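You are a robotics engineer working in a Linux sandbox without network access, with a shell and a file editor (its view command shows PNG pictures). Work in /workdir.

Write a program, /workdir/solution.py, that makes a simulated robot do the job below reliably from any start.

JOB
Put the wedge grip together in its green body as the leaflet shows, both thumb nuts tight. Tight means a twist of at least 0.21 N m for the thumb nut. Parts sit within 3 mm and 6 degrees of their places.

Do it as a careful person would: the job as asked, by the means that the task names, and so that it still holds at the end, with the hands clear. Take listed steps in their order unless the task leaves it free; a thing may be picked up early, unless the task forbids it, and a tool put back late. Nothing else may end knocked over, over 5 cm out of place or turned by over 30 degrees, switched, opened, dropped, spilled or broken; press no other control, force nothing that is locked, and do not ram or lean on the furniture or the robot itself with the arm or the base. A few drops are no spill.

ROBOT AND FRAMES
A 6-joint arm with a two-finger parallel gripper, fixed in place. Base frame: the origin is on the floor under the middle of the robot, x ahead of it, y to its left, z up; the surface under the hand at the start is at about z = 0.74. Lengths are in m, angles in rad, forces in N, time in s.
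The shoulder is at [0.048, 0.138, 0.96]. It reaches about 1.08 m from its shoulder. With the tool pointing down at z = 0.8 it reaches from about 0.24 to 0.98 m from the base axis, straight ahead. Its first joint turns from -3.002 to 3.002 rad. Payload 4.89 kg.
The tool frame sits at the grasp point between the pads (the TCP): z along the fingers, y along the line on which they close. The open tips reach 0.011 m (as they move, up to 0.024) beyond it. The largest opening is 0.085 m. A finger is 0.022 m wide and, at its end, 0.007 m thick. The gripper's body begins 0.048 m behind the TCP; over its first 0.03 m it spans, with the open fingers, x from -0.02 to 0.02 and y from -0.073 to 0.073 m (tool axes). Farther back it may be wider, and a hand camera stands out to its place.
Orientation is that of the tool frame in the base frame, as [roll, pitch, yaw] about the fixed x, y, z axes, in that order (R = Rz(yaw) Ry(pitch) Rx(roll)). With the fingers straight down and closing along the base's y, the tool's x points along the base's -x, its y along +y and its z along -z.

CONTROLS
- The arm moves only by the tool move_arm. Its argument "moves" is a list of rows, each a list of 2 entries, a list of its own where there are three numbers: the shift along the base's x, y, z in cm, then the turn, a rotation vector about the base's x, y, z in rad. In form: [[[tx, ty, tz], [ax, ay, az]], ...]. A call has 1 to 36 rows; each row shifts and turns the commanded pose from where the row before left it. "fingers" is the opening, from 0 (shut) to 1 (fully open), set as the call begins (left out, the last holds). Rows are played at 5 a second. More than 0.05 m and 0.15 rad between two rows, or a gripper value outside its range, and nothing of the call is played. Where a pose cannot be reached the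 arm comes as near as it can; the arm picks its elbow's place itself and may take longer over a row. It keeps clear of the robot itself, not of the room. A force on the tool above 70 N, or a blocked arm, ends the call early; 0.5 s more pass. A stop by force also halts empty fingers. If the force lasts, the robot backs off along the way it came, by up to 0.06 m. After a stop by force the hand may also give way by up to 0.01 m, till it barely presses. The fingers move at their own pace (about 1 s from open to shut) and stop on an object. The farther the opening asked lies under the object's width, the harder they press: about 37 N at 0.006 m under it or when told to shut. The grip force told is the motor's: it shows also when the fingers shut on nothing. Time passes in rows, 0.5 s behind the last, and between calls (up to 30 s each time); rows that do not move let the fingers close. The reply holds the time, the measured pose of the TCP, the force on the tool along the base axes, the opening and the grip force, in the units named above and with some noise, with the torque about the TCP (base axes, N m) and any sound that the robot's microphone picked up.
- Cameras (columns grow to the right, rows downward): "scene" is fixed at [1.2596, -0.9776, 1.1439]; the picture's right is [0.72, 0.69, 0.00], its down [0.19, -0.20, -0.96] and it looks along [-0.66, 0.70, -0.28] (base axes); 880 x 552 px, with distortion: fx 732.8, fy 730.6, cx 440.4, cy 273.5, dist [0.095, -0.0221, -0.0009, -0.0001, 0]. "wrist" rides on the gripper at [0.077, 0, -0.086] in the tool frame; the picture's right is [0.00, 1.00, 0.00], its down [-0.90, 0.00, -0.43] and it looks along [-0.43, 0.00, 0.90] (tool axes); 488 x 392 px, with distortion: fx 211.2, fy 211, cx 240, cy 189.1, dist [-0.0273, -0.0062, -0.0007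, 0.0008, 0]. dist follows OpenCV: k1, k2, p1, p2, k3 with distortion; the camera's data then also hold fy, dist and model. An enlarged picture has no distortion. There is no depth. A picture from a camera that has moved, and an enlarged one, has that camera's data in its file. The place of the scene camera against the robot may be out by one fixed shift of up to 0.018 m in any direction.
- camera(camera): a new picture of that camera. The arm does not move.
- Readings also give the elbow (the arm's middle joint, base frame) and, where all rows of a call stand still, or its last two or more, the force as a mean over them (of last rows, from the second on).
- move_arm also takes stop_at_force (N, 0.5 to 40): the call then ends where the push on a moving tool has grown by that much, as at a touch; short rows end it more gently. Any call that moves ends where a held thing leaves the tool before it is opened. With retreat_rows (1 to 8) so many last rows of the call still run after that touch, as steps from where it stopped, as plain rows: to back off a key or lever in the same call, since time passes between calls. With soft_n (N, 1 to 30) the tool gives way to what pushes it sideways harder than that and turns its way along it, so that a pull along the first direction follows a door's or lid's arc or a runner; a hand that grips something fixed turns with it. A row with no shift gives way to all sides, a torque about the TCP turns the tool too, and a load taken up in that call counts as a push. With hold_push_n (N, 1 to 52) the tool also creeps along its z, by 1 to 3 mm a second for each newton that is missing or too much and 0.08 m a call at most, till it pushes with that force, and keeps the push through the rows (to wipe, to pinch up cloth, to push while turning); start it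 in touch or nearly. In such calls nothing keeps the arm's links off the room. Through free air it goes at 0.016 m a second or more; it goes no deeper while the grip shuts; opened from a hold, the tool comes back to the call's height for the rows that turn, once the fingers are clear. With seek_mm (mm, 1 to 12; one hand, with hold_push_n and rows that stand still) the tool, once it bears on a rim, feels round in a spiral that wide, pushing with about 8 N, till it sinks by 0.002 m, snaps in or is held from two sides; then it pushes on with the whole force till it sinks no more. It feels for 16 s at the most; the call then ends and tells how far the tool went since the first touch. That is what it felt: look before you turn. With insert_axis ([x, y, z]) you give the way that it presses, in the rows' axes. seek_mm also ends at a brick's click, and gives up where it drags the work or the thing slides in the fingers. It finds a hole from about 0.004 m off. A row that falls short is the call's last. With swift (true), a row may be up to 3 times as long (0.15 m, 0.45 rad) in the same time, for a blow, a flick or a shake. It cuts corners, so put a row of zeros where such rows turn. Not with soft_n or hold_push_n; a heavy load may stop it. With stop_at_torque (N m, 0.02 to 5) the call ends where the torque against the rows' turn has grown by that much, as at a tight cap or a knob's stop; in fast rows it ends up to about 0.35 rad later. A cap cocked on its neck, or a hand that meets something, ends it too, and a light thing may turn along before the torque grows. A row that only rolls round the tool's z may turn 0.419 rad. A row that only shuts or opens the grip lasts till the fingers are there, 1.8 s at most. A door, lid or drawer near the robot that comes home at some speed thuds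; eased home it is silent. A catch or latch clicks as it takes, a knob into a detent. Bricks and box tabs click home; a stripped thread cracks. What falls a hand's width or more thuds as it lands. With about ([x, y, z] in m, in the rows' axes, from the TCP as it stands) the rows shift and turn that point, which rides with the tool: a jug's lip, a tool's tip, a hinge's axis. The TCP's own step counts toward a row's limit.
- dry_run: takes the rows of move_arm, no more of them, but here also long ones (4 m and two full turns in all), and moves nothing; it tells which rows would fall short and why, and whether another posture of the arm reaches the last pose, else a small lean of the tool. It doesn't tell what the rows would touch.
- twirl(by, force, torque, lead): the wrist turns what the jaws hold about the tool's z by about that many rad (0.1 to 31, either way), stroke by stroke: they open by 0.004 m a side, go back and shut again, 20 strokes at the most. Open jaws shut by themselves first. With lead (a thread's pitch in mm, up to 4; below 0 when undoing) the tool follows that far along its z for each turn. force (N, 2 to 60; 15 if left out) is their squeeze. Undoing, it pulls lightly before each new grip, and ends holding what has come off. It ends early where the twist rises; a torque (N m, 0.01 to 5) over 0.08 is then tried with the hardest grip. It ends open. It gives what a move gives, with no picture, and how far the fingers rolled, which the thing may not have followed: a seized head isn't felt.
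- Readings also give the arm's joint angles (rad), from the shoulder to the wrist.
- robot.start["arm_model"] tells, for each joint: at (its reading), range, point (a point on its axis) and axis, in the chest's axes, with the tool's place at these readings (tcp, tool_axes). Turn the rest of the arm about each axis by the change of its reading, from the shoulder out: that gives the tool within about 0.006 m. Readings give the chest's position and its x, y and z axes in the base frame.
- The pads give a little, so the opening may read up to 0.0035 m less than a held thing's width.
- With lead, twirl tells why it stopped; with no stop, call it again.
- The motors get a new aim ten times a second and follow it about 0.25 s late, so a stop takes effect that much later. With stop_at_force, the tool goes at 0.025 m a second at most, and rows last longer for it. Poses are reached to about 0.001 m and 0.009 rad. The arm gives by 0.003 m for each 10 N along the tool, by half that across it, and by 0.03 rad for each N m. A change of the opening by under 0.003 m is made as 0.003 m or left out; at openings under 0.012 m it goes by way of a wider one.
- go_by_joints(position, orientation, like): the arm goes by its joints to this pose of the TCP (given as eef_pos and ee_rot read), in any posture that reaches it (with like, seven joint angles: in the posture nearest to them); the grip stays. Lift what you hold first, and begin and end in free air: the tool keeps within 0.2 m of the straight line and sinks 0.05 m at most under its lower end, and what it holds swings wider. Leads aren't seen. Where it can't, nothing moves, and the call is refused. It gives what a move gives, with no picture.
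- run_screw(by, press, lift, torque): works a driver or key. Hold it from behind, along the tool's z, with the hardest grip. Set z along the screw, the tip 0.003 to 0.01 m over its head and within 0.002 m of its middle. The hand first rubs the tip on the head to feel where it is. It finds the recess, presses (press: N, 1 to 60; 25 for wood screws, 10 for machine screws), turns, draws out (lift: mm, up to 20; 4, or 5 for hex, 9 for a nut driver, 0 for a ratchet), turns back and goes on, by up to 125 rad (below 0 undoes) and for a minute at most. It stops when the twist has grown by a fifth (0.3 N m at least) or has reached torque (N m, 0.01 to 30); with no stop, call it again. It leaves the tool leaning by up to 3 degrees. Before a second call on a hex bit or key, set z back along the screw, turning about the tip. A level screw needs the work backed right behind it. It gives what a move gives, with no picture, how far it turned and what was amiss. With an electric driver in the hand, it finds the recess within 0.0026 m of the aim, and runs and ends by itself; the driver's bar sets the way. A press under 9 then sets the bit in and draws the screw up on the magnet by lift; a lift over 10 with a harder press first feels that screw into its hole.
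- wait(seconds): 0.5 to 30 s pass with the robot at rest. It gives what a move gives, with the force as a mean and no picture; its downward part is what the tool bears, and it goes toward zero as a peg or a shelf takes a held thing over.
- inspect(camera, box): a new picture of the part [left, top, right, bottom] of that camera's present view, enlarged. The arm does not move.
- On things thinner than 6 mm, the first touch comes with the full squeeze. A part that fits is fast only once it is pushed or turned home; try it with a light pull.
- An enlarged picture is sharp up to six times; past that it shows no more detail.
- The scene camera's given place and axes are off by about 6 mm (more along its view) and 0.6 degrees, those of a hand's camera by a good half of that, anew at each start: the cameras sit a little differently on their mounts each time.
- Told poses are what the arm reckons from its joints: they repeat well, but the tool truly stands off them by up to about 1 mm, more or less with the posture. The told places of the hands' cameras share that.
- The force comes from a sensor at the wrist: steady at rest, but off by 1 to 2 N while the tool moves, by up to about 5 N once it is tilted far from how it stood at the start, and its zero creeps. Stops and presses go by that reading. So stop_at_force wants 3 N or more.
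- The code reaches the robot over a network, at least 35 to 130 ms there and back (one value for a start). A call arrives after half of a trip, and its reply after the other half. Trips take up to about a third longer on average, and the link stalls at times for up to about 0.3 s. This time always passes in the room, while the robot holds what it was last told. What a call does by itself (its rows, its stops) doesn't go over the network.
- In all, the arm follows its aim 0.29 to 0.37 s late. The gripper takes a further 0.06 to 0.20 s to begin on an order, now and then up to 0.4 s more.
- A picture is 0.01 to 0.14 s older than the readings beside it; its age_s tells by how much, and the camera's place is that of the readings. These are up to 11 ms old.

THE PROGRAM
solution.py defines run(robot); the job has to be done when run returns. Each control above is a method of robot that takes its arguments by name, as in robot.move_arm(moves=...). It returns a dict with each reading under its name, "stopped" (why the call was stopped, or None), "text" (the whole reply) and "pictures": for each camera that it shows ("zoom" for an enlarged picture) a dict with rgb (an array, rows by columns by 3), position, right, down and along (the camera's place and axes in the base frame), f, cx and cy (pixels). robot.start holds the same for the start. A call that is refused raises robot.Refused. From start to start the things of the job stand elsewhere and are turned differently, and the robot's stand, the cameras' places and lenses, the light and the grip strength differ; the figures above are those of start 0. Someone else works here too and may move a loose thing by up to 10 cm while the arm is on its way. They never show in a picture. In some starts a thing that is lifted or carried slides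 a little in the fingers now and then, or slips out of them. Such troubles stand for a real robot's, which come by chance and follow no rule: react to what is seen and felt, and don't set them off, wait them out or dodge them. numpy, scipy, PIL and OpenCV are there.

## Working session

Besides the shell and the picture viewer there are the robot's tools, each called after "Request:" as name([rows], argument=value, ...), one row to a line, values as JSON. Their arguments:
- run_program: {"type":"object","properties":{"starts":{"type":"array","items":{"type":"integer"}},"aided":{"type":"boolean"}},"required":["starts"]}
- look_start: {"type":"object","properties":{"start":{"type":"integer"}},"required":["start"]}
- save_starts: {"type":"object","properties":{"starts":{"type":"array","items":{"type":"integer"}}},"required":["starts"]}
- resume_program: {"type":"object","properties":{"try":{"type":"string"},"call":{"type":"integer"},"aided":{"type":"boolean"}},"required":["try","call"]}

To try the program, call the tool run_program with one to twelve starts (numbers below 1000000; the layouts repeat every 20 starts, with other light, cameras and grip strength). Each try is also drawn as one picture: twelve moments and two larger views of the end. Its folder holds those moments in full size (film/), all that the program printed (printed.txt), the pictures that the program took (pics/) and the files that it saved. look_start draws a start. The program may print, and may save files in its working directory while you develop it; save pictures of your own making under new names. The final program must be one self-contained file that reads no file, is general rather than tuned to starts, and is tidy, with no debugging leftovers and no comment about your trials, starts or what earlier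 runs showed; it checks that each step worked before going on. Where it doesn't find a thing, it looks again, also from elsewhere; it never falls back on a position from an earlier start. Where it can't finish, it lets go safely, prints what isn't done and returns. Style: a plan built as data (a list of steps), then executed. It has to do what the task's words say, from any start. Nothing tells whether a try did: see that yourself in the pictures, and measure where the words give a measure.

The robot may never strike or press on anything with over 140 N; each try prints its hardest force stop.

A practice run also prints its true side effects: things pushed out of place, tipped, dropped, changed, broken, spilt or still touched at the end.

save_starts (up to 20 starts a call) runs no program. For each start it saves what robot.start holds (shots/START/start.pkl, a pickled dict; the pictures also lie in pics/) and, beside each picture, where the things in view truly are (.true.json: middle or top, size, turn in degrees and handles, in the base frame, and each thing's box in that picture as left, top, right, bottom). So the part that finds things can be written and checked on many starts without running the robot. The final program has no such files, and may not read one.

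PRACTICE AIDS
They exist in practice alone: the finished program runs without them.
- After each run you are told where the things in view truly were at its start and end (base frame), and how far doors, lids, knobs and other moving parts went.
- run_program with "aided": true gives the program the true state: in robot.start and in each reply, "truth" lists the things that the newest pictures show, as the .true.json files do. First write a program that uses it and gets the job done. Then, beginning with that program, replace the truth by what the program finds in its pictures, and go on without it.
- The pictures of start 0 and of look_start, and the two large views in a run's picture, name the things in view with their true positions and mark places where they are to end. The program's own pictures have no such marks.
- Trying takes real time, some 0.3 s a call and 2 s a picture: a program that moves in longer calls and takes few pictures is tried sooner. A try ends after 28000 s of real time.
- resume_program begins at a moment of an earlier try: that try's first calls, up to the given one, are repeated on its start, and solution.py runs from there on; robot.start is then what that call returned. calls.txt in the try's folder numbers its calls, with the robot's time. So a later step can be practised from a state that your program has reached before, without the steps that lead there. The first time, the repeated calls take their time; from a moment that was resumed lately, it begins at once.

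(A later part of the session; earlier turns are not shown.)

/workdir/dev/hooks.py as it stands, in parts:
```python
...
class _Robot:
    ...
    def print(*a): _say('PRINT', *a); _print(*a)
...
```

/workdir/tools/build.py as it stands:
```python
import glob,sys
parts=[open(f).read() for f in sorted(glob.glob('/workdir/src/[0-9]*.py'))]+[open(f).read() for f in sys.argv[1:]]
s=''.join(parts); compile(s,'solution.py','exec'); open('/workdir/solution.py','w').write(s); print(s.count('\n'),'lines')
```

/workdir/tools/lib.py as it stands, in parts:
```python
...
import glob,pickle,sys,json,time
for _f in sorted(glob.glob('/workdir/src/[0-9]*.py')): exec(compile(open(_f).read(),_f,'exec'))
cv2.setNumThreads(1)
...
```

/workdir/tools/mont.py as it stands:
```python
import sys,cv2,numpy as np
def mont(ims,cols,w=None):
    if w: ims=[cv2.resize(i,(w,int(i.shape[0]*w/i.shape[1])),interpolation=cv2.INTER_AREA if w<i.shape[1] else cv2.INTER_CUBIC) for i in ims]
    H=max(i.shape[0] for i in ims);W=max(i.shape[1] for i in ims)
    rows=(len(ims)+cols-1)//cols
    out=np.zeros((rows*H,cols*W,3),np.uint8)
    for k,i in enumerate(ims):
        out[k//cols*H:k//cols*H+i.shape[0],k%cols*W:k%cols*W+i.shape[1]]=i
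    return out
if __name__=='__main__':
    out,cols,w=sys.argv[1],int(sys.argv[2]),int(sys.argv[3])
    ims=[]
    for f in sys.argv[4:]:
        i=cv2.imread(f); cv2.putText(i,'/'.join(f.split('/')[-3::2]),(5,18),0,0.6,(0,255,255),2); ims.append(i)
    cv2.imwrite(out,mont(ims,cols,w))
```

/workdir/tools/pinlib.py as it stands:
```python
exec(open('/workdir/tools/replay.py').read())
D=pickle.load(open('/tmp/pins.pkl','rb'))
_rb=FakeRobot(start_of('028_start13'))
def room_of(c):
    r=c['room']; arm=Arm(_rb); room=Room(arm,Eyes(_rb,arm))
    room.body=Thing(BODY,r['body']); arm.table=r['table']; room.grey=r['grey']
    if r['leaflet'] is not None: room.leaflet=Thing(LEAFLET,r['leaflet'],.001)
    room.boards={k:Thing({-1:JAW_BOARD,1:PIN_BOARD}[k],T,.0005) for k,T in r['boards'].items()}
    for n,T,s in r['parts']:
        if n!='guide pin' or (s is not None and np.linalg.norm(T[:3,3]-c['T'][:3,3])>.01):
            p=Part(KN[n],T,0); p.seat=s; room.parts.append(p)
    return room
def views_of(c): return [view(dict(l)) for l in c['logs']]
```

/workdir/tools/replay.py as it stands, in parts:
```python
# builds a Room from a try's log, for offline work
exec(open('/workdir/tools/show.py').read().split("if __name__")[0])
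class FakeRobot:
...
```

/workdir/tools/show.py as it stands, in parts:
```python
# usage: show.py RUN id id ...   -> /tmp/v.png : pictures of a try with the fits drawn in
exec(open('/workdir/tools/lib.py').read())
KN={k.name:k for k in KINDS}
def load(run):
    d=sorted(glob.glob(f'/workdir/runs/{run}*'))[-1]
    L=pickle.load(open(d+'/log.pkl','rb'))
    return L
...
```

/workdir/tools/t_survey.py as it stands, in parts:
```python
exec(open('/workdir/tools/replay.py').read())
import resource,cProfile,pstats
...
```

```bash
cd /workdir && export OMP_NUM_THREADS=1 && (python tools/t_survey.py 017_start0 014_start1 014_start2 017_start3 015_start4 015_start6 025_start7 015_start8 015_start9 > /tmp/o1.txt 2>&1 &) ; python tools/t_survey.py 015_start10 023_start11 027_start12 028_start13 028_start14 019_start15 018_start16 019_start17 019_start19 > /tmp/o2.txt 2>&1; sleep 15; cat /tmp/o1.txt /tmp/o2.txt | sed 's/np.float64//g; s/np\.//g' | cut -c1-260
```

```text
Traceback (most recent call last):
  File "/workdir/tools/t_survey.py", line 25, in <module>
    for r in sys.argv[1:]: go(r)
                           ~~^^^
  File "/workdir/tools/t_survey.py", line 4, in go
    L,room,i=room_at(run)
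             ~~~~~~~^^^^^
  File "<string>", line 9, in room_at
  File "<string>", line 6, in load
FileNotFoundError: [Errno 2] No such file or directory: '/workdir/runs/017_start0/log.pkl'
015_start10 40s 329 MB found 11 [] keepe0.78 keepe0.76 thumb0.83 thumb0.8 guide0.79 guide0.7 pushe0.81 tooth0.73 tooth0.81 jaw c0.82 jaw c0.9
023_start11 34s 383 MB found 11 [] keepe0.81 keepe0.89 thumb0.84 thumb0.87 guide0.83 guide0.73 pushe0.83 tooth0.86 tooth0.77 jaw c0.82 jaw c0.9
027_start12 39s 416 MB found 11 [] keepe0.73 keepe0.81 thumb0.89 thumb0.9 guide0.83 guide0.8 pushe0.74 tooth0.77 tooth0.91 jaw c0.88 jaw c0.84
028_start13 65s 416 MB found 11 [('toothed jaw', 0, False_)] keepe0.81 keepe0.78 thumb0.79 thumb0.8 guide0.85 guide0.73 pushe0.77 tooth0.73 tooth0.69 tooth0.56 tooth0.39 tooth0.11 tooth0.37 jaw c0.79 jaw c0.71
028_start14 49s 416 MB found 11 [] keepe0.86 keepe0.75 thumb0.85 thumb0.82 guide0.86 guide0.83 pushe0.74 tooth0.74 tooth0.81 jaw c0.8 jaw c0.73
019_start15 35s 416 MB found 11 [('toothed jaw', 1, False)] keepe0.84 keepe0.91 thumb0.81 thumb0.86 guide0.76 guide0.71 pushe0.79 tooth0.81 tooth0.89 jaw c0.92 jaw c0.88
018_start16 67s 416 MB found 11 [('toothed jaw', 1, False_)] keepe0.74 keepe0.79 thumb0.81 thumb0.84 guide0.76 guide0.81 pushe0.81 tooth0.7 tooth0.72 tooth0.19 tooth0.19 tooth0.39 tooth0.73 jaw c0.81 jaw c0.79
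019_start17 133s 416 MB found 11 [('guide pin', 2, False_), ('toothed jaw', 2, False_), ('toothed jaw', 2, False_), ('jaw carrier', 1, False_), ('jaw carrier', 749, False_)] keepe0.8 keepe0.68 keepe0.64 keepe0.66 keepe0.6 keepe0.73 thumb0.84 thumb0.81 guide0.6
019_start19 71s 416 MB found 11 [('toothed jaw', 2, False_), ('jaw carrier', 2, False)] keepe0.82 keepe0.74 thumb0.83 thumb0.77 guide0.82 guide0.8 pushe0.83 tooth0.77 tooth0.67 tooth0.3 tooth0.18 tooth0.43 tooth0.38 jaw c0.78 jaw c0.74
```

```bash
cd /workdir && export OMP_NUM_THREADS=1 && ls runs/*/log.pkl | tr '\n' ' '; tail -2 /tmp/o2.txt | sed 's/np.float64//g; s/np\.//g' | head -1 | cut -c150-; sed 's#/workdir/tools/replay.py#/tmp/replay_old.py#' tools/t_survey.py > /tmp/ts_old.py; sed 's#/workdir/tools/show.py#/tmp/show_old.py#' tools/replay.py > /tmp/replay_old.py; sed 's#/workdir/tools/lib.py#/tmp/lib_old.py#' tools/show.py > /tmp/show_old.py; sed 's#/workdir/src/#/tmp/src_bak3/#' tools/lib.py > /tmp/lib_old.py; python /tmp/ts_old.py 019_start17 | sed 's/np.float64//g; s/np\.//g'
```

```text
runs/003_start0/log.pkl runs/004_start0/log.pkl runs/005_start0/log.pkl runs/006_start0/log.pkl runs/006_start8/log.pkl runs/007_start1/log.pkl runs/007_start10/log.pkl runs/007_start11/log.pkl runs/007_start12/log.pkl runs/007_start2/log.pkl runs/007_start3/log.pkl runs/007_start4/log.pkl runs/007_start6/log.pkl runs/007_start7/log.pkl runs/007_start9/log.pkl runs/008_start7/log.pkl runs/011_start7/log.pkl runs/012_start0/log.pkl runs/012_start2/log.pkl runs/012_start3/log.pkl runs/014_start0/log.pkl runs/014_start1/log.pkl runs/014_start2/log.pkl runs/014_start3/log.pkl runs/015_start10/log.pkl runs/015_start11/log.pkl runs/015_start4/log.pkl runs/015_start6/log.pkl runs/015_start8/log.pkl runs/015_start9/log.pkl runs/018_start15/log.pkl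 runs/018_start16/log.pkl runs/018_start17/log.pkl runs/018_start19/log.pkl runs/019_start11/log.pkl runs/019_start15/log.pkl runs/019_start17/log.pkl runs/019_start19/log.pkl runs/022_start11/log.pkl runs/023_start11/log.pkl runs/024_start11/log.pkl runs/025_start7/log.pkl runs/027_start12/log.pkl runs/027_start13/log.pkl runs/028_start13/log.pkl runs/028_start14/log.pkl  carrier', 749, False_)] keepe0.8 keepe0.68 keepe0.64 keepe0.66 keepe0.6 keepe0.73 thumb0.84 thumb0.81 guide0.65 guide0.8 pushe0.72 tooth0.28 tooth0.69 tooth0.68 tooth0.29 tooth0.27 tooth0.37 jaw c0.7 jaw c0.63 jaw c0.63 jaw c0.56 jaw c0.51 jaw c0.4
019_start17 138s 315 MB found 11 [('guide pin', 2, False_), ('toothed jaw', 2, False_), ('toothed jaw', 2, False_), ('jaw carrier', 1, False_), ('jaw carrier', 749, False_)] keepe0.8 keepe0.68 keepe0.64 keepe0.66 keepe0.6 keepe0.73 thumb0.84 thumb0.81 guide0.57 guide0.73 pushe0.72 tooth0.28 tooth0.69 tooth0.68 tooth0.29 tooth0.39 tooth0.37 jaw c0.7 jaw c0.63 jaw c0.63 jaw c0.56 jaw c0.51 jaw c0.4
```

```bash
cd /workdir && export OMP_NUM_THREADS=1 && pgrep -af python | head; grep -n "def laid_flat\|def unlikely\|def gleam\|rod_doubt\|borne_out\|2 \* turning" src/*.py
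(python tools/t_survey.py 014_start0 014_start1 014_start2 014_start3 > /tmp/o1.txt 2>&1 &) ; python tools/t_survey.py 015_start4 015_start6 025_start7 015_start8 015_start9 > /tmp/o2.txt 2>&1; sleep 5; cat /tmp/o1.txt /tmp/o2.txt | sed 's/np.float64//g; s/np\.//g' | cut -c1-220
```

```text
src/30_vision.py:225:def gleam(view, T, grey, screens):
src/50_find.py:234:    def laid_flat(self, kind, T, screens):
src/50_find.py:241:    def unlikely(self, kind, T, screens):
src/60_grasp.py:126:        delay = max(1.2, 2 * turning - 0.6) if np.linalg.norm(part.middle[:2] - spot[:2]) > 0.04 else 4
014_start0 55s 321 MB found 11 [('guide pin', 1, False_)] keepe0.75 keepe0.79 thumb0.82 thumb0.79 guide0.71 guide0.65 pushe0.76 tooth0.72 tooth0.51 tooth0.29 tooth0.78 jaw c0.83 jaw c0.86
014_start1 57s 334 MB found 11 [('toothed jaw', 1, False_)] keepe0.81 keepe0.89 thumb0.85 thumb0.87 guide0.7 guide0.71 pushe0.81 tooth0.63 tooth0.78 tooth0.63 tooth0.54 tooth0.35 tooth0.22 jaw c0.83 jaw c0.81
014_start2 32s 337 MB found 11 [('toothed jaw', 1, False)] keepe0.83 keepe0.83 thumb0.87 thumb0.86 guide0.77 guide0.82 pushe0.82 tooth0.84 tooth0.9 jaw c0.83 jaw c0.81
014_start3 44s 344 MB found 11 [] keepe0.89 keepe0.88 thumb0.92 thumb0.91 guide0.77 guide0.81 pushe0.79 tooth0.83 tooth0.83 jaw c0.88 jaw c-0.32 jaw c0.78
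015_start4 78s 327 MB found 11 [('toothed jaw', 1, False_)] keepe0.75 keepe0.76 thumb0.71 thumb0.81 guide0.79 guide0.79 pushe0.71 tooth0.71 tooth0.61 tooth0.34 tooth0.27 tooth0.56 tooth0.32 jaw c0.82 jaw c0.85
015_start6 51s 327 MB found 11 [('guide pin', 2, False_), ('pusher block', 1, False)] keepe0.76 keepe0.77 thumb0.87 thumb0.84 guide0.68 guide0.78 pushe0.92 tooth0.87 tooth0.57 tooth0.79 jaw c0.83 jaw c0.82
025_start7 30s 335 MB found 11 [] keepe0.83 keepe0.81 thumb0.83 thumb0.84 guide0.78 guide0.74 pushe0.81 tooth0.85 tooth0.86 jaw c0.88 jaw c0.84
015_start8 47s 343 MB found 11 [('guide pin', 1, False_)] keepe0.82 keepe0.73 thumb0.78 thumb0.81 guide0.73 guide0.6 pushe0.74 tooth0.75 tooth0.74 jaw c0.81 jaw c0.79
015_start9 56s 343 MB found 11 [('guide pin', 1, False_)] keepe0.82 keepe0.72 thumb0.83 thumb0.83 guide0.81 guide0.7 pushe0.77 tooth0.79 tooth0.72 jaw c0.77 jaw c0.83
```

```bash
cd /workdir && python tools/build.py dev/hooks.py && grep -c FAULT solution.py
```

```text
2135 lines
0
```

Request:
run_program(starts=[11,18], aided=true)

```text
start 11: the program ran to its end; ended at 1330 s after 1263 calls; force stops 0; side effects: none; picture: runs/029_start11/film.png
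truly, at the start (base frame, m): pusher block middle [0.792, 0.15, 0.765], turned 147.0 degrees; jaw carrier middle [0.889, 0.192, 0.765], turned -33.0 degrees; toothed jaw middle [1.009, 0.316, 0.748], turned 60.0 degrees; jaw carrier middle [0.74, 0.061, 0.757], turned 63.0 degrees; toothed jaw middle [0.725, 0.26, 0.748], turned -5.0 degrees; guide pin middle [0.428, 0.492, 0.773], turned 135.0 degrees; keeper plate middle [0.542, 0.62, 0.76], turned -45.0 degrees; guide pin middle [0.385, 0.534, 0.773], turned 135.0 degrees; keeper plate middle [0.49, 0.568, 0.76], turned 135.0 degrees; thumb nut middle [0.471, 0.663, 0.758], turned 65.0 degrees; thumb nut middle [0.392, 0.626, 0.758], turned 135.0 degrees; wedge grip leaflet middle [0.432, 0.265, 0.873], turned 131.0 degrees; blue t-shirt middle [0.251, 0.723, 0.79], its own corners (two of the hem, then the upper outer ends) [[0.289, 0.626, 0.746], [0.28, 0.659, 0.745], [0.347, 0.683, 0.774], [0.337, 0.675, 0.748]], the middle of its top edge [0.226, 0.777, 0.825], 12% lying open; pin board middle [0.449, 0.598, 0.754], turned 135.0 degrees; laundry tub middle [0.252, 0.73, 0.78], turned 135.0 degrees
truly, at the end (base frame, m): pusher block middle [0.615, 0.403, 0.773], turned 135.0 degrees; jaw carrier middle [0.668, 0.407, 0.773], turned -45.0 degrees; toothed jaw middle [1.092, 0.283, 0.748], turned 150.0 degrees; jaw carrier middle [0.619, 0.456, 0.773], turned 135.0 degrees; toothed jaw middle [0.633, 0.441, 0.779], turned 134.0 degrees; guide pin middle [0.428, 0.492, 0.773], turned 135.0 degrees; keeper plate middle [0.542, 0.62, 0.76], turned -45.0 degrees; guide pin middle [0.385, 0.534, 0.773], turned 135.0 degrees; keeper plate middle [0.49, 0.568, 0.76], turned 135.0 degrees; thumb nut middle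 [0.471, 0.663, 0.758], turned 65.0 degrees; thumb nut middle [0.392, 0.626, 0.758], turned 135.0 degrees; jaw board middle [0.847, 0.234, 0.744], turned 147.0 degrees; yellow duster middle [1.048, 0.08, 0.756], its own corners [[1.031, 0.1, 0.74], [0.959, 0.08, 0.757], [1.05, -0.005, 0.711], [1.117, 0.121, 0.741]], 24% lying open; grip body middle [0.636, 0.424, 0.774], turned 135.0 degrees
 brought into view
left toothed jaw: there is no room to take a toothed jaw
looking at a toothed jaw: the camera cannot be brought into view
looking at a toothed jaw: the camera cannot be brought into view
looking at a toothed jaw: the camera cannot be brought into view
looking at a toothed jaw: the camera cannot be brought into view
looking at a toothed jaw: the camera cannot be brought into view
left toothed jaw: there is no room to take a toothed jaw
looking at a toothed jaw: the camera cannot be brought into view
looking at a toothed jaw: the camera cannot be brought into view
looking at a toothed jaw: the camera cannot be brought into view
looking at a toothed jaw: the camera cannot be brought into view
looking at a toothed jaw: the camera cannot be brought into view
left toothed jaw: there is no room to take a toothed jaw
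looking at a toothed jaw: the camera cannot be brought into view
looking at a toothed jaw: the camera cannot be brought into view
looking at a toothed jaw: the camera cannot be brought into view
looking at a toothed jaw: the camera cannot be brought into view
looking at a toothed jaw: the camera cannot be brought into view
left toothed jaw: there is no room to take a toothed jaw
looking at a toothed jaw: the camera cannot be brought into view
looking at a toothed jaw: the camera cannot be brought into view
looking at a toothed jaw: the camera cannot be brought into view
looking at a toothed jaw: the camera cannot be brought into view
looking at a toothed jaw: the camera cannot be brought into view
left toothed jaw: there is no room to take a toothed jaw
looking at a toothed jaw: the camera cannot be brought into view
looking at a toothed jaw: the camera cannot be brought into view
looking at a toothed jaw: the camera cannot be brought into view
looking at a toothed jaw: the camera cannot be brought into view
looking at a toothed jaw: the camera cannot be brought into view
left toothed jaw: there is no room to take a toothed jaw
looking at a toothed jaw: the camera cannot be brought into view
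looking at a toothed jaw: the camera cannot be brought into view
looking at a toothed jaw: the camera cannot be brought into view
looking at a toothed jaw: the camera cannot be brought into view
looking at a toothed jaw: the camera cannot be brought into view
left toothed jaw: there is no room to take a toothed jaw
not done: left toothed jaw, right guide pin, left guide pin, right keeper plate, left keeper plate, right thumb nut, left thumb nut

start 18: the program ran to its end; ended at 1063 s after 480 calls; force stops 0; side effects: none; picture: runs/029_start18/film.png
truly, at the start (base frame, m): pusher block middle [0.713, 0.158, 0.765], turned 5.0 degrees; jaw carrier middle [0.843, 0.075, 0.765], turned -55.0 degrees; toothed jaw middle [0.79, 0.031, 0.767], turned -68.0 degrees; jaw carrier middle [0.635, -0.075, 0.757], turned -14.0 degrees; toothed jaw middle [0.927, 0.098, 0.767], turned 4.0 degrees; guide pin middle [0.381, 0.374, 0.773], turned 133.0 degrees; keeper plate middle [0.5, 0.499, 0.76], turned -47.0 degrees; guide pin middle [0.34, 0.419, 0.773], turned 133.0 degrees; keeper plate middle [0.446, 0.448, 0.76], turned 133.0 degrees; thumb nut middle [0.417, 0.571, 0.758], turned 133.0 degrees; thumb nut middle [0.341, 0.527, 0.758], turned -78.0 degrees; blue t-shirt middle [0.216, 0.617, 0.79], its own corners (two of the hem, then the upper outer ends) [[0.254, 0.519, 0.746], [0.245, 0.553, 0.745], [0.312, 0.577, 0.774], [0.302, 0.569, 0.748]], the middle of its top edge [0.191, 0.671, 0.825], 12% lying open; pin board middle [0.406, 0.48, 0.754], turned 133.0 degrees; laundry tub middle [0.217, 0.624, 0.78], turned 135.0 degrees; wedge grip leaflet middle [0.404, 0.13, 0.873], turned 134.0 degrees; grip body middle [0.601, 0.318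, 0.774], turned 135.0 degrees
truly, at the end (base frame, m): pusher block middle [0.579, 0.296, 0.773], turned -45.0 degrees; jaw carrier middle [0.633, 0.301, 0.773], turned -46.0 degrees; toothed jaw middle [0.599, 0.336, 0.779], turned 135.0 degrees; jaw carrier middle [0.584, 0.351, 0.773], turned 135.0 degrees; toothed jaw middle [0.619, 0.315, 0.779], turned -46.0 degrees; guide pin middle [0.587, 0.348, 0.781], turned 55.0 degrees; keeper plate middle [0.65, 0.284, 0.793], turned -45.0 degrees; guide pin middle [0.631, 0.303, 0.781], turned 40.0 degrees; keeper plate middle [0.566, 0.367, 0.793], turned 135.0 degrees; thumb nut middle [0.553, 0.381, 0.806], turned 54.0 degrees; thumb nut middle [0.663, 0.27, 0.806], turned 144.0 degrees; grip body middle [0.601, 0.318, 0.774], turned 135.0 degrees; jaw board middle [0.819, 0.129, 0.744], turned 125.0 degrees; wedge grip leaflet middle [0.404, 0.13, 0.873], turned 134.0 degrees; pin board middle [0.406, 0.48, 0.754], turned 133.0 degrees
right jaw carrier: the arm was stopped on its way (stopped in row 28: the held thing left the tool; the commanded pose is now the measured one)
right jaw carrier: the jaw carrier has left the fingers
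right toothed jaw: the toothed jaw does not go into its seat
the wedge grip is together
```

```bash
cd /workdir && awk '/STEP right toothed jaw/{f=1} f' runs/029_start11/trace.txt | grep -v "^    #" | sed -e 's/ body \[.*//' -e 's/, /,/g' -e 's/\([1-9][0-9]*\)\.[0-9]\([],]\)/\1\2/g' | cut -c1-170 | head -64; grep -A12 "^  survey" runs/029_start11/trace.txt | head -13 | cut -c1-120
```

```text
STEP right toothed jaw # 109
  choose [3.1s #109] None
  choose [5.3s #109] cost 0.62 seats False w 40 open 54 rel 54 pick [723,260,772][-177,-0.6,-94] end [670,572,772][180,0.0,-94]
  examine [0.0s #111] True toothed jaw [724,260,746][111,90,-163] views [56] [0.84] err[-0.8,0.4,0.3] yaw -5.0 tilt 90
  examine [0.1s #114] True toothed jaw [724,260,746][-132,90,-47] views [56,57] [0.84,0.8] err[-0.8,0.5,0.3] yaw -5.0 tilt 90
  reach_round [0.4s #116] cost 0.62 seats False w 40 open 54 rel 54 pick [724,260,772][-180,-0.0,-94] end [670,572,772][180,0.0,-94]
  set_down TROUBLE the arm was stopped on its way (stopped in row 19: the held thing left the tool; the commanded pose is now the measured one)
PRINT right toothed jaw: the arm was stopped on its way (stopped in row 19: the held thing left the tool; the commanded pose is now the measured one)
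  search [2.3s #134] pics 68
      keeper plate [542,619,760] up [0.0,0.0,1]
      keeper plate [490,567,760] up [-0.0,-0.0,1]
      thumb nut [470,663,758] up [-0.0,-0.0,1]
      thumb nut [392,625,758] up [0.0,-0.0,1]
      guide pin [384,533,772] up [-0.0,0.0,1]
      guide pin [427,491,772] up [-0.0,0.0,1]
      toothed jaw [1008,315,748] up [-1,0.0,0.0]
      toothed jaw [671,572,748] up [-1,-0.0,0.0]
  recover [2.3s #134] 
  choose [0.9s #134] None
  choose [2.9s #134] cost 0.39 seats False w 39 open 53 rel 53 pick [671,572,766][180,0.0,175] end [670,572,767][180,0.0,-94]
  examine [0.0s #136] True toothed jaw [671,572,746][82,90,168] views [68] [0.75] err[0.1,0.6,0.3] yaw -12.0 tilt 90
  examine [0.1s #139] True toothed jaw [670,572,746][-90,90,-4] views [68,69] [0.61,0.9] err[-0.3,0.5,0.3] yaw -12.0 tilt 90
  reach_round [0.4s #141] cost 0.39 seats False w 39 open 53 rel 53 pick [670,572,766][-180,0.0,175] end [670,572,767][180,0.0,-94]
  set_down TROUBLE the arm was stopped on its way (stopped in row 7: the held thing left the tool; the commanded pose is now the measured one)
PRINT right toothed jaw: the arm was stopped on its way (stopped in row 7: the held thing left the tool; the commanded pose is now the measured one)
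  search [2.5s #159] pics 80
      keeper plate [542,619,760] up [0.0,0.0,1]
      keeper plate [490,567,760] up [-0.0,-0.0,1]
      thumb nut [470,663,758] up [-0.0,-0.0,1]
      thumb nut [392,625,758] up [0.0,-0.0,1]
      guide pin [384,533,772] up [-0.0,0.0,1]
      guide pin [427,491,772] up [-0.0,0.0,1]
      toothed jaw [1008,315,748] up [-1,0.0,0.0]
      toothed jaw [657,571,748] up [-1,-0.0,-0.0]
  recover [2.5s #159] 
  choose [1.0s #159] None
  choose [3.0s #159] cost 0.39 seats False w 39 open 53 rel 53 pick [657,571,767][-180,0.0,-177] end [670,572,767][180,0.0,-94]
  examine [0.0s #161] True toothed jaw [657,571,746][155,90,-111] views [80] [0.93] err[-0.8,0.8,0.3] yaw 105.0 tilt 90
  examine [0.1s #164] True toothed jaw [657,571,746][-87,90,5] views [80,81] [0.72,0.91] err[-0.4,0.5,0.3] yaw 105.0 tilt 90
  reach_round [0.3s #166] cost 0.39 seats False w 39 open 53 rel 53 pick [657,571,766][180,0.0,-177] end [670,572,767][180,0.0,-94]
  look_at_grip [0.3s #171] grip [0.1,0.1,18][7,-89,-96] views [82,83] [0.81,0.33] err[-0.4,-0.9,0.6] yaw 54.0 tilt 90
  set_down [0.4s #176] 
  choose [1.0s #176] None
  choose [2.3s #176] cost 2.11 seats False w 40 open 45 rel 54 pick [662,573,767][-179,-45,-4] end [682,558,768][180,45,-49]
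  examine [0.1s #178] True toothed jaw [671,573,746][-69,90,106] views [84] [0.88] err[-0.6,-0.0,0.3] yaw 93.0 tilt 90
  examine [0.1s #181] True toothed jaw [671,572,746][169,90,-14] views [84,85] [0.87,0.87] err[-0.6,-0.1,0.3] yaw 93.0 tilt 90
  reach_round [0.4s #183] cost 2.11 seats False w 40 open 45 rel 54 pick [663,573,766][180,-45,-4] end [682,558,768][180,45,-49]
  look_at_grip [0.3s #188] grip [-9,-0.0,20][-179,-44,-179] views [86,87] [0.8,0.3] err[-0.5,0.6,-0.2] yaw 130.0 tilt 0
  set_down [0.5s #193] 
  choose [1.1s #193] None
  choose [0.2s #193] cost 0.56 seats True w 40 open 54 rel 48 pick [673,570,793][179,-0.1,130] end [634,439,814][179,0.0,134]
  examine [0.0s #195] True toothed jaw [671,573,760][-0.0,-0.0,130] views [88] [0.86] err[-0.1,-0.7,1] yaw 130.0 tilt 0
  examine [0.1s #197] True toothed jaw [670,573,760][0.0,0.0,130] views [88,89] [0.79,0.89] err[-0.4,-0.3,1] yaw 130.0 tilt 0
  reach_round [0.4s #199] cost 0.56 seats True w 40 open 54 rel 48 pick [673,570,794][-180,0.0,130] end [634,439,814][179,0.0,134]
  reckon_body [0.1s #203] [635,424,740][-0.1,0.1,135] 0.85
  look_at_grip [0.4s #205] grip [5,0.2,34][180,0.1,0.1] views [91,92] [0.91,0.83] err[-0.6,0.4,0.2] yaw 134.0 tilt 0
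  reckon_body [0.1s #207] [635,424,740][-0.1,0.1,135] 0.84
  look_at_grip [0.4s #209] grip [5,0.2,34][-180,0.2,0.1] views [94,95] [0.82,0.85] err[-0.6,0.0,0.2] yaw 134.0 tilt 0
  insert TROUBLE the toothed jaw has left the fingers
PRINT right toothed jaw: the toothed jaw has left the fingers
  examine [6.2s #228] False toothed jaw [512,587,769][85,-4,41] views [106] [-0.04] err[-121,145,-9] yaw 134.0 tilt 0
  examine [6.5s #230] True toothed jaw [496,589,777][78,-49,45] views [107] [0.59] err[-137,147,-2] yaw 134.0 tilt 0
  confirm [13.0s #230] toothed jaw True
  search [28.5s #230] pics 108
  survey [41.1s #37] pics 26 body [635.4, 424.2, 740.5][-0.0, -0.0, 135.0] leaf [431.2, 264.4, 740.5][-0.0, -0.0, 130.9]
      keeper plate [542.5, 619.8, 760.5] up [0.0, 0.0, 1.0]
      keeper plate [490.0, 567.3, 760.1] up [-0.0, -0.0, 1.0]
      thumb nut [470.6, 663.3, 758.3] up [-0.0, -0.0, 1.0]
      thumb nut [392.0, 625.8, 758.3] up [0.0, -0.0, 1.0]
      guide pin [384.7, 533.9, 772.8] up [-0.0, 0.0, 1.0]
      guide pin [427.5, 491.5, 772.8] up [-0.0, 0.0, 1.0]
      pusher block [792.2, 150.0, 765.2] up [0.0, 0.0, 1.0]
      toothed jaw [1008.8, 315.9, 748.0] up [-1.0, 0.0, 0.0]
      toothed jaw [724.6, 260.6, 749.2] up [-1.0, -0.05, -0.01]
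      jaw carrier [888.5, 192.3, 765.4] up [0.0, -0.0, -1.0]
      jaw carrier [739.9, 61.1, 757.8] up [-0.0, -0.0, 1.0]
STEP pusher block # 37
```

View /workdir/runs/029_start11/film.png

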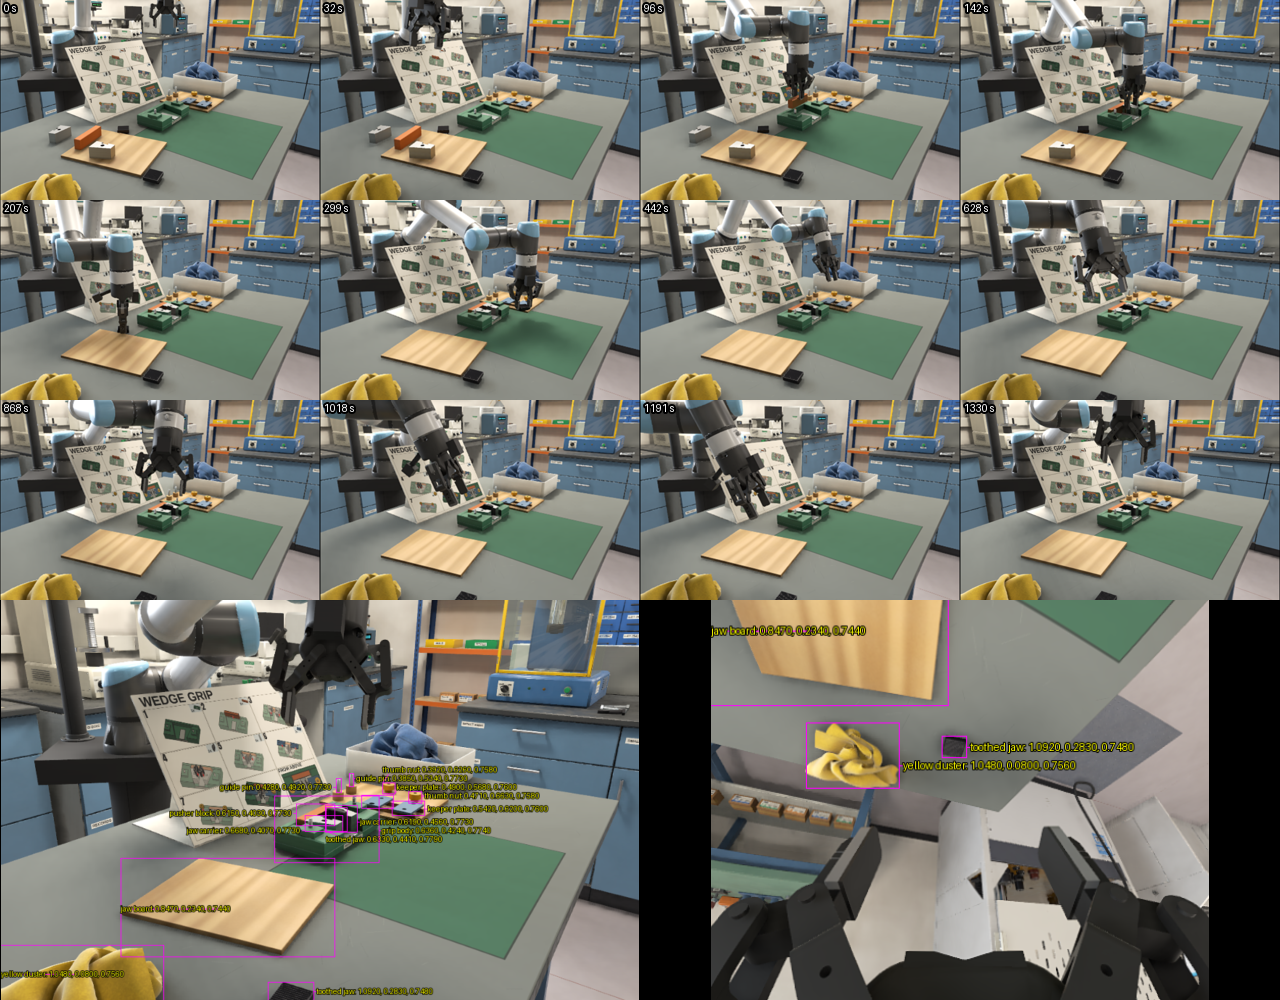

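```bash
cd /workdir && awk '/insert TROUBLE the toothed jaw has left/{f=1} f' runs/029_start11/trace.txt | grep -v "^    " | sed -e 's/ body \[.*//' -e 's/, /,/g' -e 's/\([1-9][0-9]*\)\.[0-9]\([],]\)/\1\2/g' | cut -c1-150 | sed -n '7,60p'; grep -B8 "insert TROUBLE the toothed jaw has left" runs/029_start11/trace.txt | cut -c1-200; python - <<'E'
import pickle
L=pickle.load(open('/workdir/runs/029_start11/log.pkl','rb'))
last=None
for i,l in enumerate(L):
    for t in l['truth']:
        if t['name']=='toothed jaw' and t['centre'][0]>0.9 and t['centre']!=last:
            last=t['centre']; print(i,l['tag'],t['centre'],t['yaw'],t['tilt'])
    if any(t['name']=='toothed jaw' and abs(t['centre'][0]-1.009)<.002 for t in l['truth']): k=(i,l['tag'])
print('last seen at first place',k)
E
```

```text
  recover [28.5s #230] 
  choose [1.1s #230] None
  choose [0.9s #230] cost 0.56 seats False w 39 open 53 rel 53 pick [501,595,794][-171,-25,-146] end [670,567,768][-180,15,-94]
  examine [5.9s #232] True toothed jaw [513,588,766][75,-9,33] views [108] [0.56] err[-120,147,-12] yaw 134.0 tilt 0
  choose [4.1s #232] cost 1.67 seats False w 16 open 30 rel 30 pick [514,575,796][169,-30,128] end [687,552,779][180,45,-49]
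  examine [6.9s #235] False toothed jaw [513,588,766][75,-9,33] views [108,109] [0.56,-0.09] err[-120,147,-12] yaw 134.0 tilt 0
  search_on [1.1s #255] pics 124
  examine [0.1s #265] True toothed jaw [631,442,779][-0.1,0.1,134] views [128] [0.91] err[-0.7,0.4,0.6] yaw 134.0 tilt 0
  confirm [0.2s #265] toothed jaw True
  search_on [1.2s #265] pics 129
  search [10.5s #265] pics 129
  reach_round TROUBLE the toothed jaw was not where it had been seen
PRINT right toothed jaw: the toothed jaw was not where it had been seen
  choose [0.2s #265] cost 1.21 seats True w 40 open 54 rel 48 pick [634,439,813][179,0.1,134] end [634,439,814][180,0.1,134]
  examine [0.1s #267] True toothed jaw [630,441,779][0.8,0.4,134] views [129] [0.91] err[-1,-0.2,0.2] yaw 134.0 tilt 0
  choose [35.7s #267] cost 1.02 seats False w 16 open 30 rel 30 pick [633,443,818][-179,-15,-135] end [669,574,799][180,-15,-49]
  examine [0.1s #269] True toothed jaw [631,442,779][0.2,-0.1,134] views [129,130] [0.89,0.87] err[-0.8,0.4,0.8] yaw 134.0 tilt 0
  reach_round [36.3s #271] cost 1.02 seats False w 16 open 30 rel 30 pick [634,443,819][179,-15,-135] end [669,574,799][180,-15,-49]
  look_at_grip [0.3s #276] grip [-8,1,39][164,-0.8,90] views [131,132] [0.57,0.85] err[-0.4,0.5,0.3] yaw -139.0 tilt 1
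  set_down [0.5s #281] 
  choose [1.1s #281] None
  choose [0.1s #281] cost 0.54 seats True w 40 open 54 rel 48 pick [673,574,794][-179,0.0,-139] end [634,439,814][180,0.1,134]
  examine [0.4s #283] True toothed jaw [670,570,760][-0.0,0.0,-139] views [133] [0.69] err[-0.3,-0.4,1] yaw -139.0 tilt 0
  examine [0.1s #286] True toothed jaw [670,570,760][0.0,0.0,-139] views [133,134] [0.68,0.85] err[-0.4,-0.3,1] yaw -139.0 tilt 0
  reach_round [0.8s #288] cost 0.54 seats True w 40 open 54 rel 48 pick [674,573,794][-180,0.0,-139] end [634,439,814][180,0.1,134]
  reckon_body [0.1s #292] [635,424,740][-0.1,0.1,135] 0.83
  look_at_grip [0.3s #294] grip [5,0.4,33][179,0.1,0.1] views [136,137] [0.91,0.83] err[-0.7,0.3,0.8] yaw 135.0 tilt 0
  reckon_body [0.1s #296] [635,424,740][-0.1,0.1,135] 0.85
  look_at_grip [0.4s #298] grip [5,0.5,33][180,0.1,0.2] views [139,140] [0.82,0.82] err[-0.4,0.3,0.4] yaw 134.0 tilt 0
  insert [1.2s #300] height 0.0
  SEAT right toothed jaw off [-0.1,0.3,0.0] deg 0.3 views [141,142] err[-0.4,0.7,0.9] yaw 134.0 tilt 0
STEP left toothed jaw # 305
  choose [1.1s #305] None
  examine [0.0s #307] True toothed jaw [1009,316,746][6,90,63] views [143] [0.72] err[0.2,0.7,0.3] yaw 60.0 tilt 90
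  confirm [0.1s #307] toothed jaw True
  search [2.3s #326] pics 154
  draw_out [2.3s #326] 
  choose [0.5s #326] None
PRINT looking at a toothed jaw: the camera cannot be brought into view
  confirm [0.0s #326] toothed jaw False
  search [1.8s #338] pics 164
  choose [0.5s #338] None
PRINT looking at a toothed jaw: the camera cannot be brought into view
  confirm [0.0s #338] toothed jaw False
  search [1.8s #350] pics 174
  choose [0.5s #350] None
PRINT looking at a toothed jaw: the camera cannot be brought into view
  confirm [0.0s #350] toothed jaw False
  search [1.8s #362] pics 184
  choose [0.5s #362] None
PRINT looking at a toothed jaw: the camera cannot be brought into view
  confirm [0.0s #362] toothed jaw False
PRINT left toothed jaw: there is no room to take a toothed jaw
  search [1.6s #374] pics 194
    #202 move_arm 10  t 373.7 [634.7, 439.4, 858.4] F [-0.4, -0.6, -0.7] w 0.0401 20.6 
  reckon_body [0.1s #203] [635.5, 424.1, 740.6][-0.1, 0.1, 135.0] 0.85
  look_at_grip [0.4s #205] grip [5.2, 0.2, 34.2][180.0, 0.1, 0.1] views [91, 92] [0.91, 0.83] err[-0.6, 0.4, 0.2] yaw 134.0 tilt 0
    #206 move_arm 2  t 375.8 [634.7, 439.4, 847.5] F [-0.5, -1.2, -0.5] w 0.0401 20.8 
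  reckon_body [0.1s #207] [635.4, 424.0, 740.5][-0.1, 0.1, 135.0] 0.84
  look_at_grip [0.4s #209] grip [5.1, 0.2, 34.3][-180.0, 0.2, 0.1] views [94, 95] [0.82, 0.85] err[-0.6, 0.0, 0.2] yaw 134.0 tilt 0
    #210 move_arm 2  t 377.8 [634.8, 439.4, 847.6] F [-0.3, -1.0, -0.5] w 0.0401 20.5 
    #211 move_arm 10 {'stop_at_force': 8} t 379.3 [635.3, 439.6, 830.6] F [-0.5, -0.9, 0.4] w 0.0184 1.2 stopped in row 5: the held thing left the tool; the commanded pose is now the measured one
  insert TROUBLE the toothed jaw has left the fingers
0 #1 [1.009, 0.316, 0.748] 60.0 90
144 #316 [1.092, 0.283, 0.748] 150.0 90
last seen at first place (143, '#307')
```

```bash
cd /workdir && awk '/STEP left toothed jaw/{f=1} f' runs/029_start11/trace.txt | head -18 | cut -c1-220; echo; grep -n "jaw" runs/029_start11/calls.txt | head -3; sed -n '305,318p' runs/029_start11/calls.txt | cut -c1-200; for r in runs/0*; do [ -f $r/trace.txt ] && grep -l "was not where it had been seen" $r/trace.txt; done | tr '\n' ' '
```

```text
STEP left toothed jaw # 305
  choose [1.1s #305] None
    #306 move_arm 16  t 605.3 [971.2, 278.4, 840.5] F [-0.8, -0.9, -0.1] w 0.0476 0.1 
  examine [0.0s #307] True toothed jaw [1009.2, 316.7, 746.9][6.8, 90.0, 63.1] views [143] [0.72] err[0.2, 0.7, 0.3] yaw 60.0 tilt 90
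  confirm [0.1s #307] toothed jaw True
    #308 move_arm 5 {'fingers': 0.0} t 608.2 [971.2, 278.6, 840.7] F [-0.8, -0.8, -0.3] w 0.0 16.5 
    #309 move_arm 24  t 613.8 [993.4, 313.6, 802.2] F [-0.2, -0.4, -0.5] w 0.0 16.3 
    #310 move_arm 8 {'stop_at_force': 5} t 616.1 [993.0, 313.8, 778.3] F [-1.3, -0.8, -0.3] w 0.0 17.0 
    #311 move_arm 2  t 617.3 [993.2, 313.7, 775.3] F [-0.6, -1.0, -0.1] w 0.0 16.3 
    #312 move_arm 14 {'stop_at_force': 15} t 620.8 [953.1, 343.5, 773.4] F [-0.1, -0.7, -0.9] w 0.0 16.7 
    #313 move_arm 4  t 622.3 [953.2, 343.6, 813.4] F [-0.5, -1.0, -1.1] w 0.0 16.8 
    #314 move_arm 8 {'fingers': 1.0} t 625.8 [953.2, 343.5, 813.3] F [-0.5, -0.9, -1.2] w 0.0853 0.0 
    #315 move_arm 7  t 628.0 [942.3, 312.8, 952.3] F [-0.6, -0.4, -0.4] w 0.0853 0.0 
    #321 move_arm 10  t 631.4 [862.4, 384.3, 870.8] F [1.0, -0.4, -0.4] w 0.0853 0.1 
  search [2.3s #326] pics 154 body [635.6, 424.4, 740.4][-0.1, 0.1, 135.0] leaf [431.2, 264.4, 740.5][-0.0, -0.0, 130.9] boards [-1, 1] clutter ['tub', 'washing', 'cloth'] scene True
      keeper plate [542.5, 619.8, 760.5] up [0.0, 0.0, 1.0]
      keeper plate [490.0, 567.3, 760.1] up [-0.0, -0.0, 1.0]
      thumb nut [470.6, 663.3, 758.3] up [-0.0, -0.0, 1.0]

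305 600.2 s inspect
306 605.3 s move_arm
307 605.4 s inspect
308 608.2 s move_arm
309 613.8 s move_arm
310 616.1 s move_arm
311 617.3 s move_arm
312 620.8 s move_arm
313 622.3 s move_arm
314 625.8 s move_arm
315 628.0 s move_arm
316 628.1 s camera
317 628.2 s inspect
318 628.4 s inspect
runs/011_start7/trace.txt runs/012_start0/trace.txt runs/014_start1/trace.txt runs/015_start6/trace.txt runs/015_start8/trace.txt runs/023_start11/trace.txt runs/025_start7/trace.txt runs/027_start12/trace.txt runs/028_start13/trace.txt runs/028_start14/trace.txt runs/029_start11/trace.txt 
```

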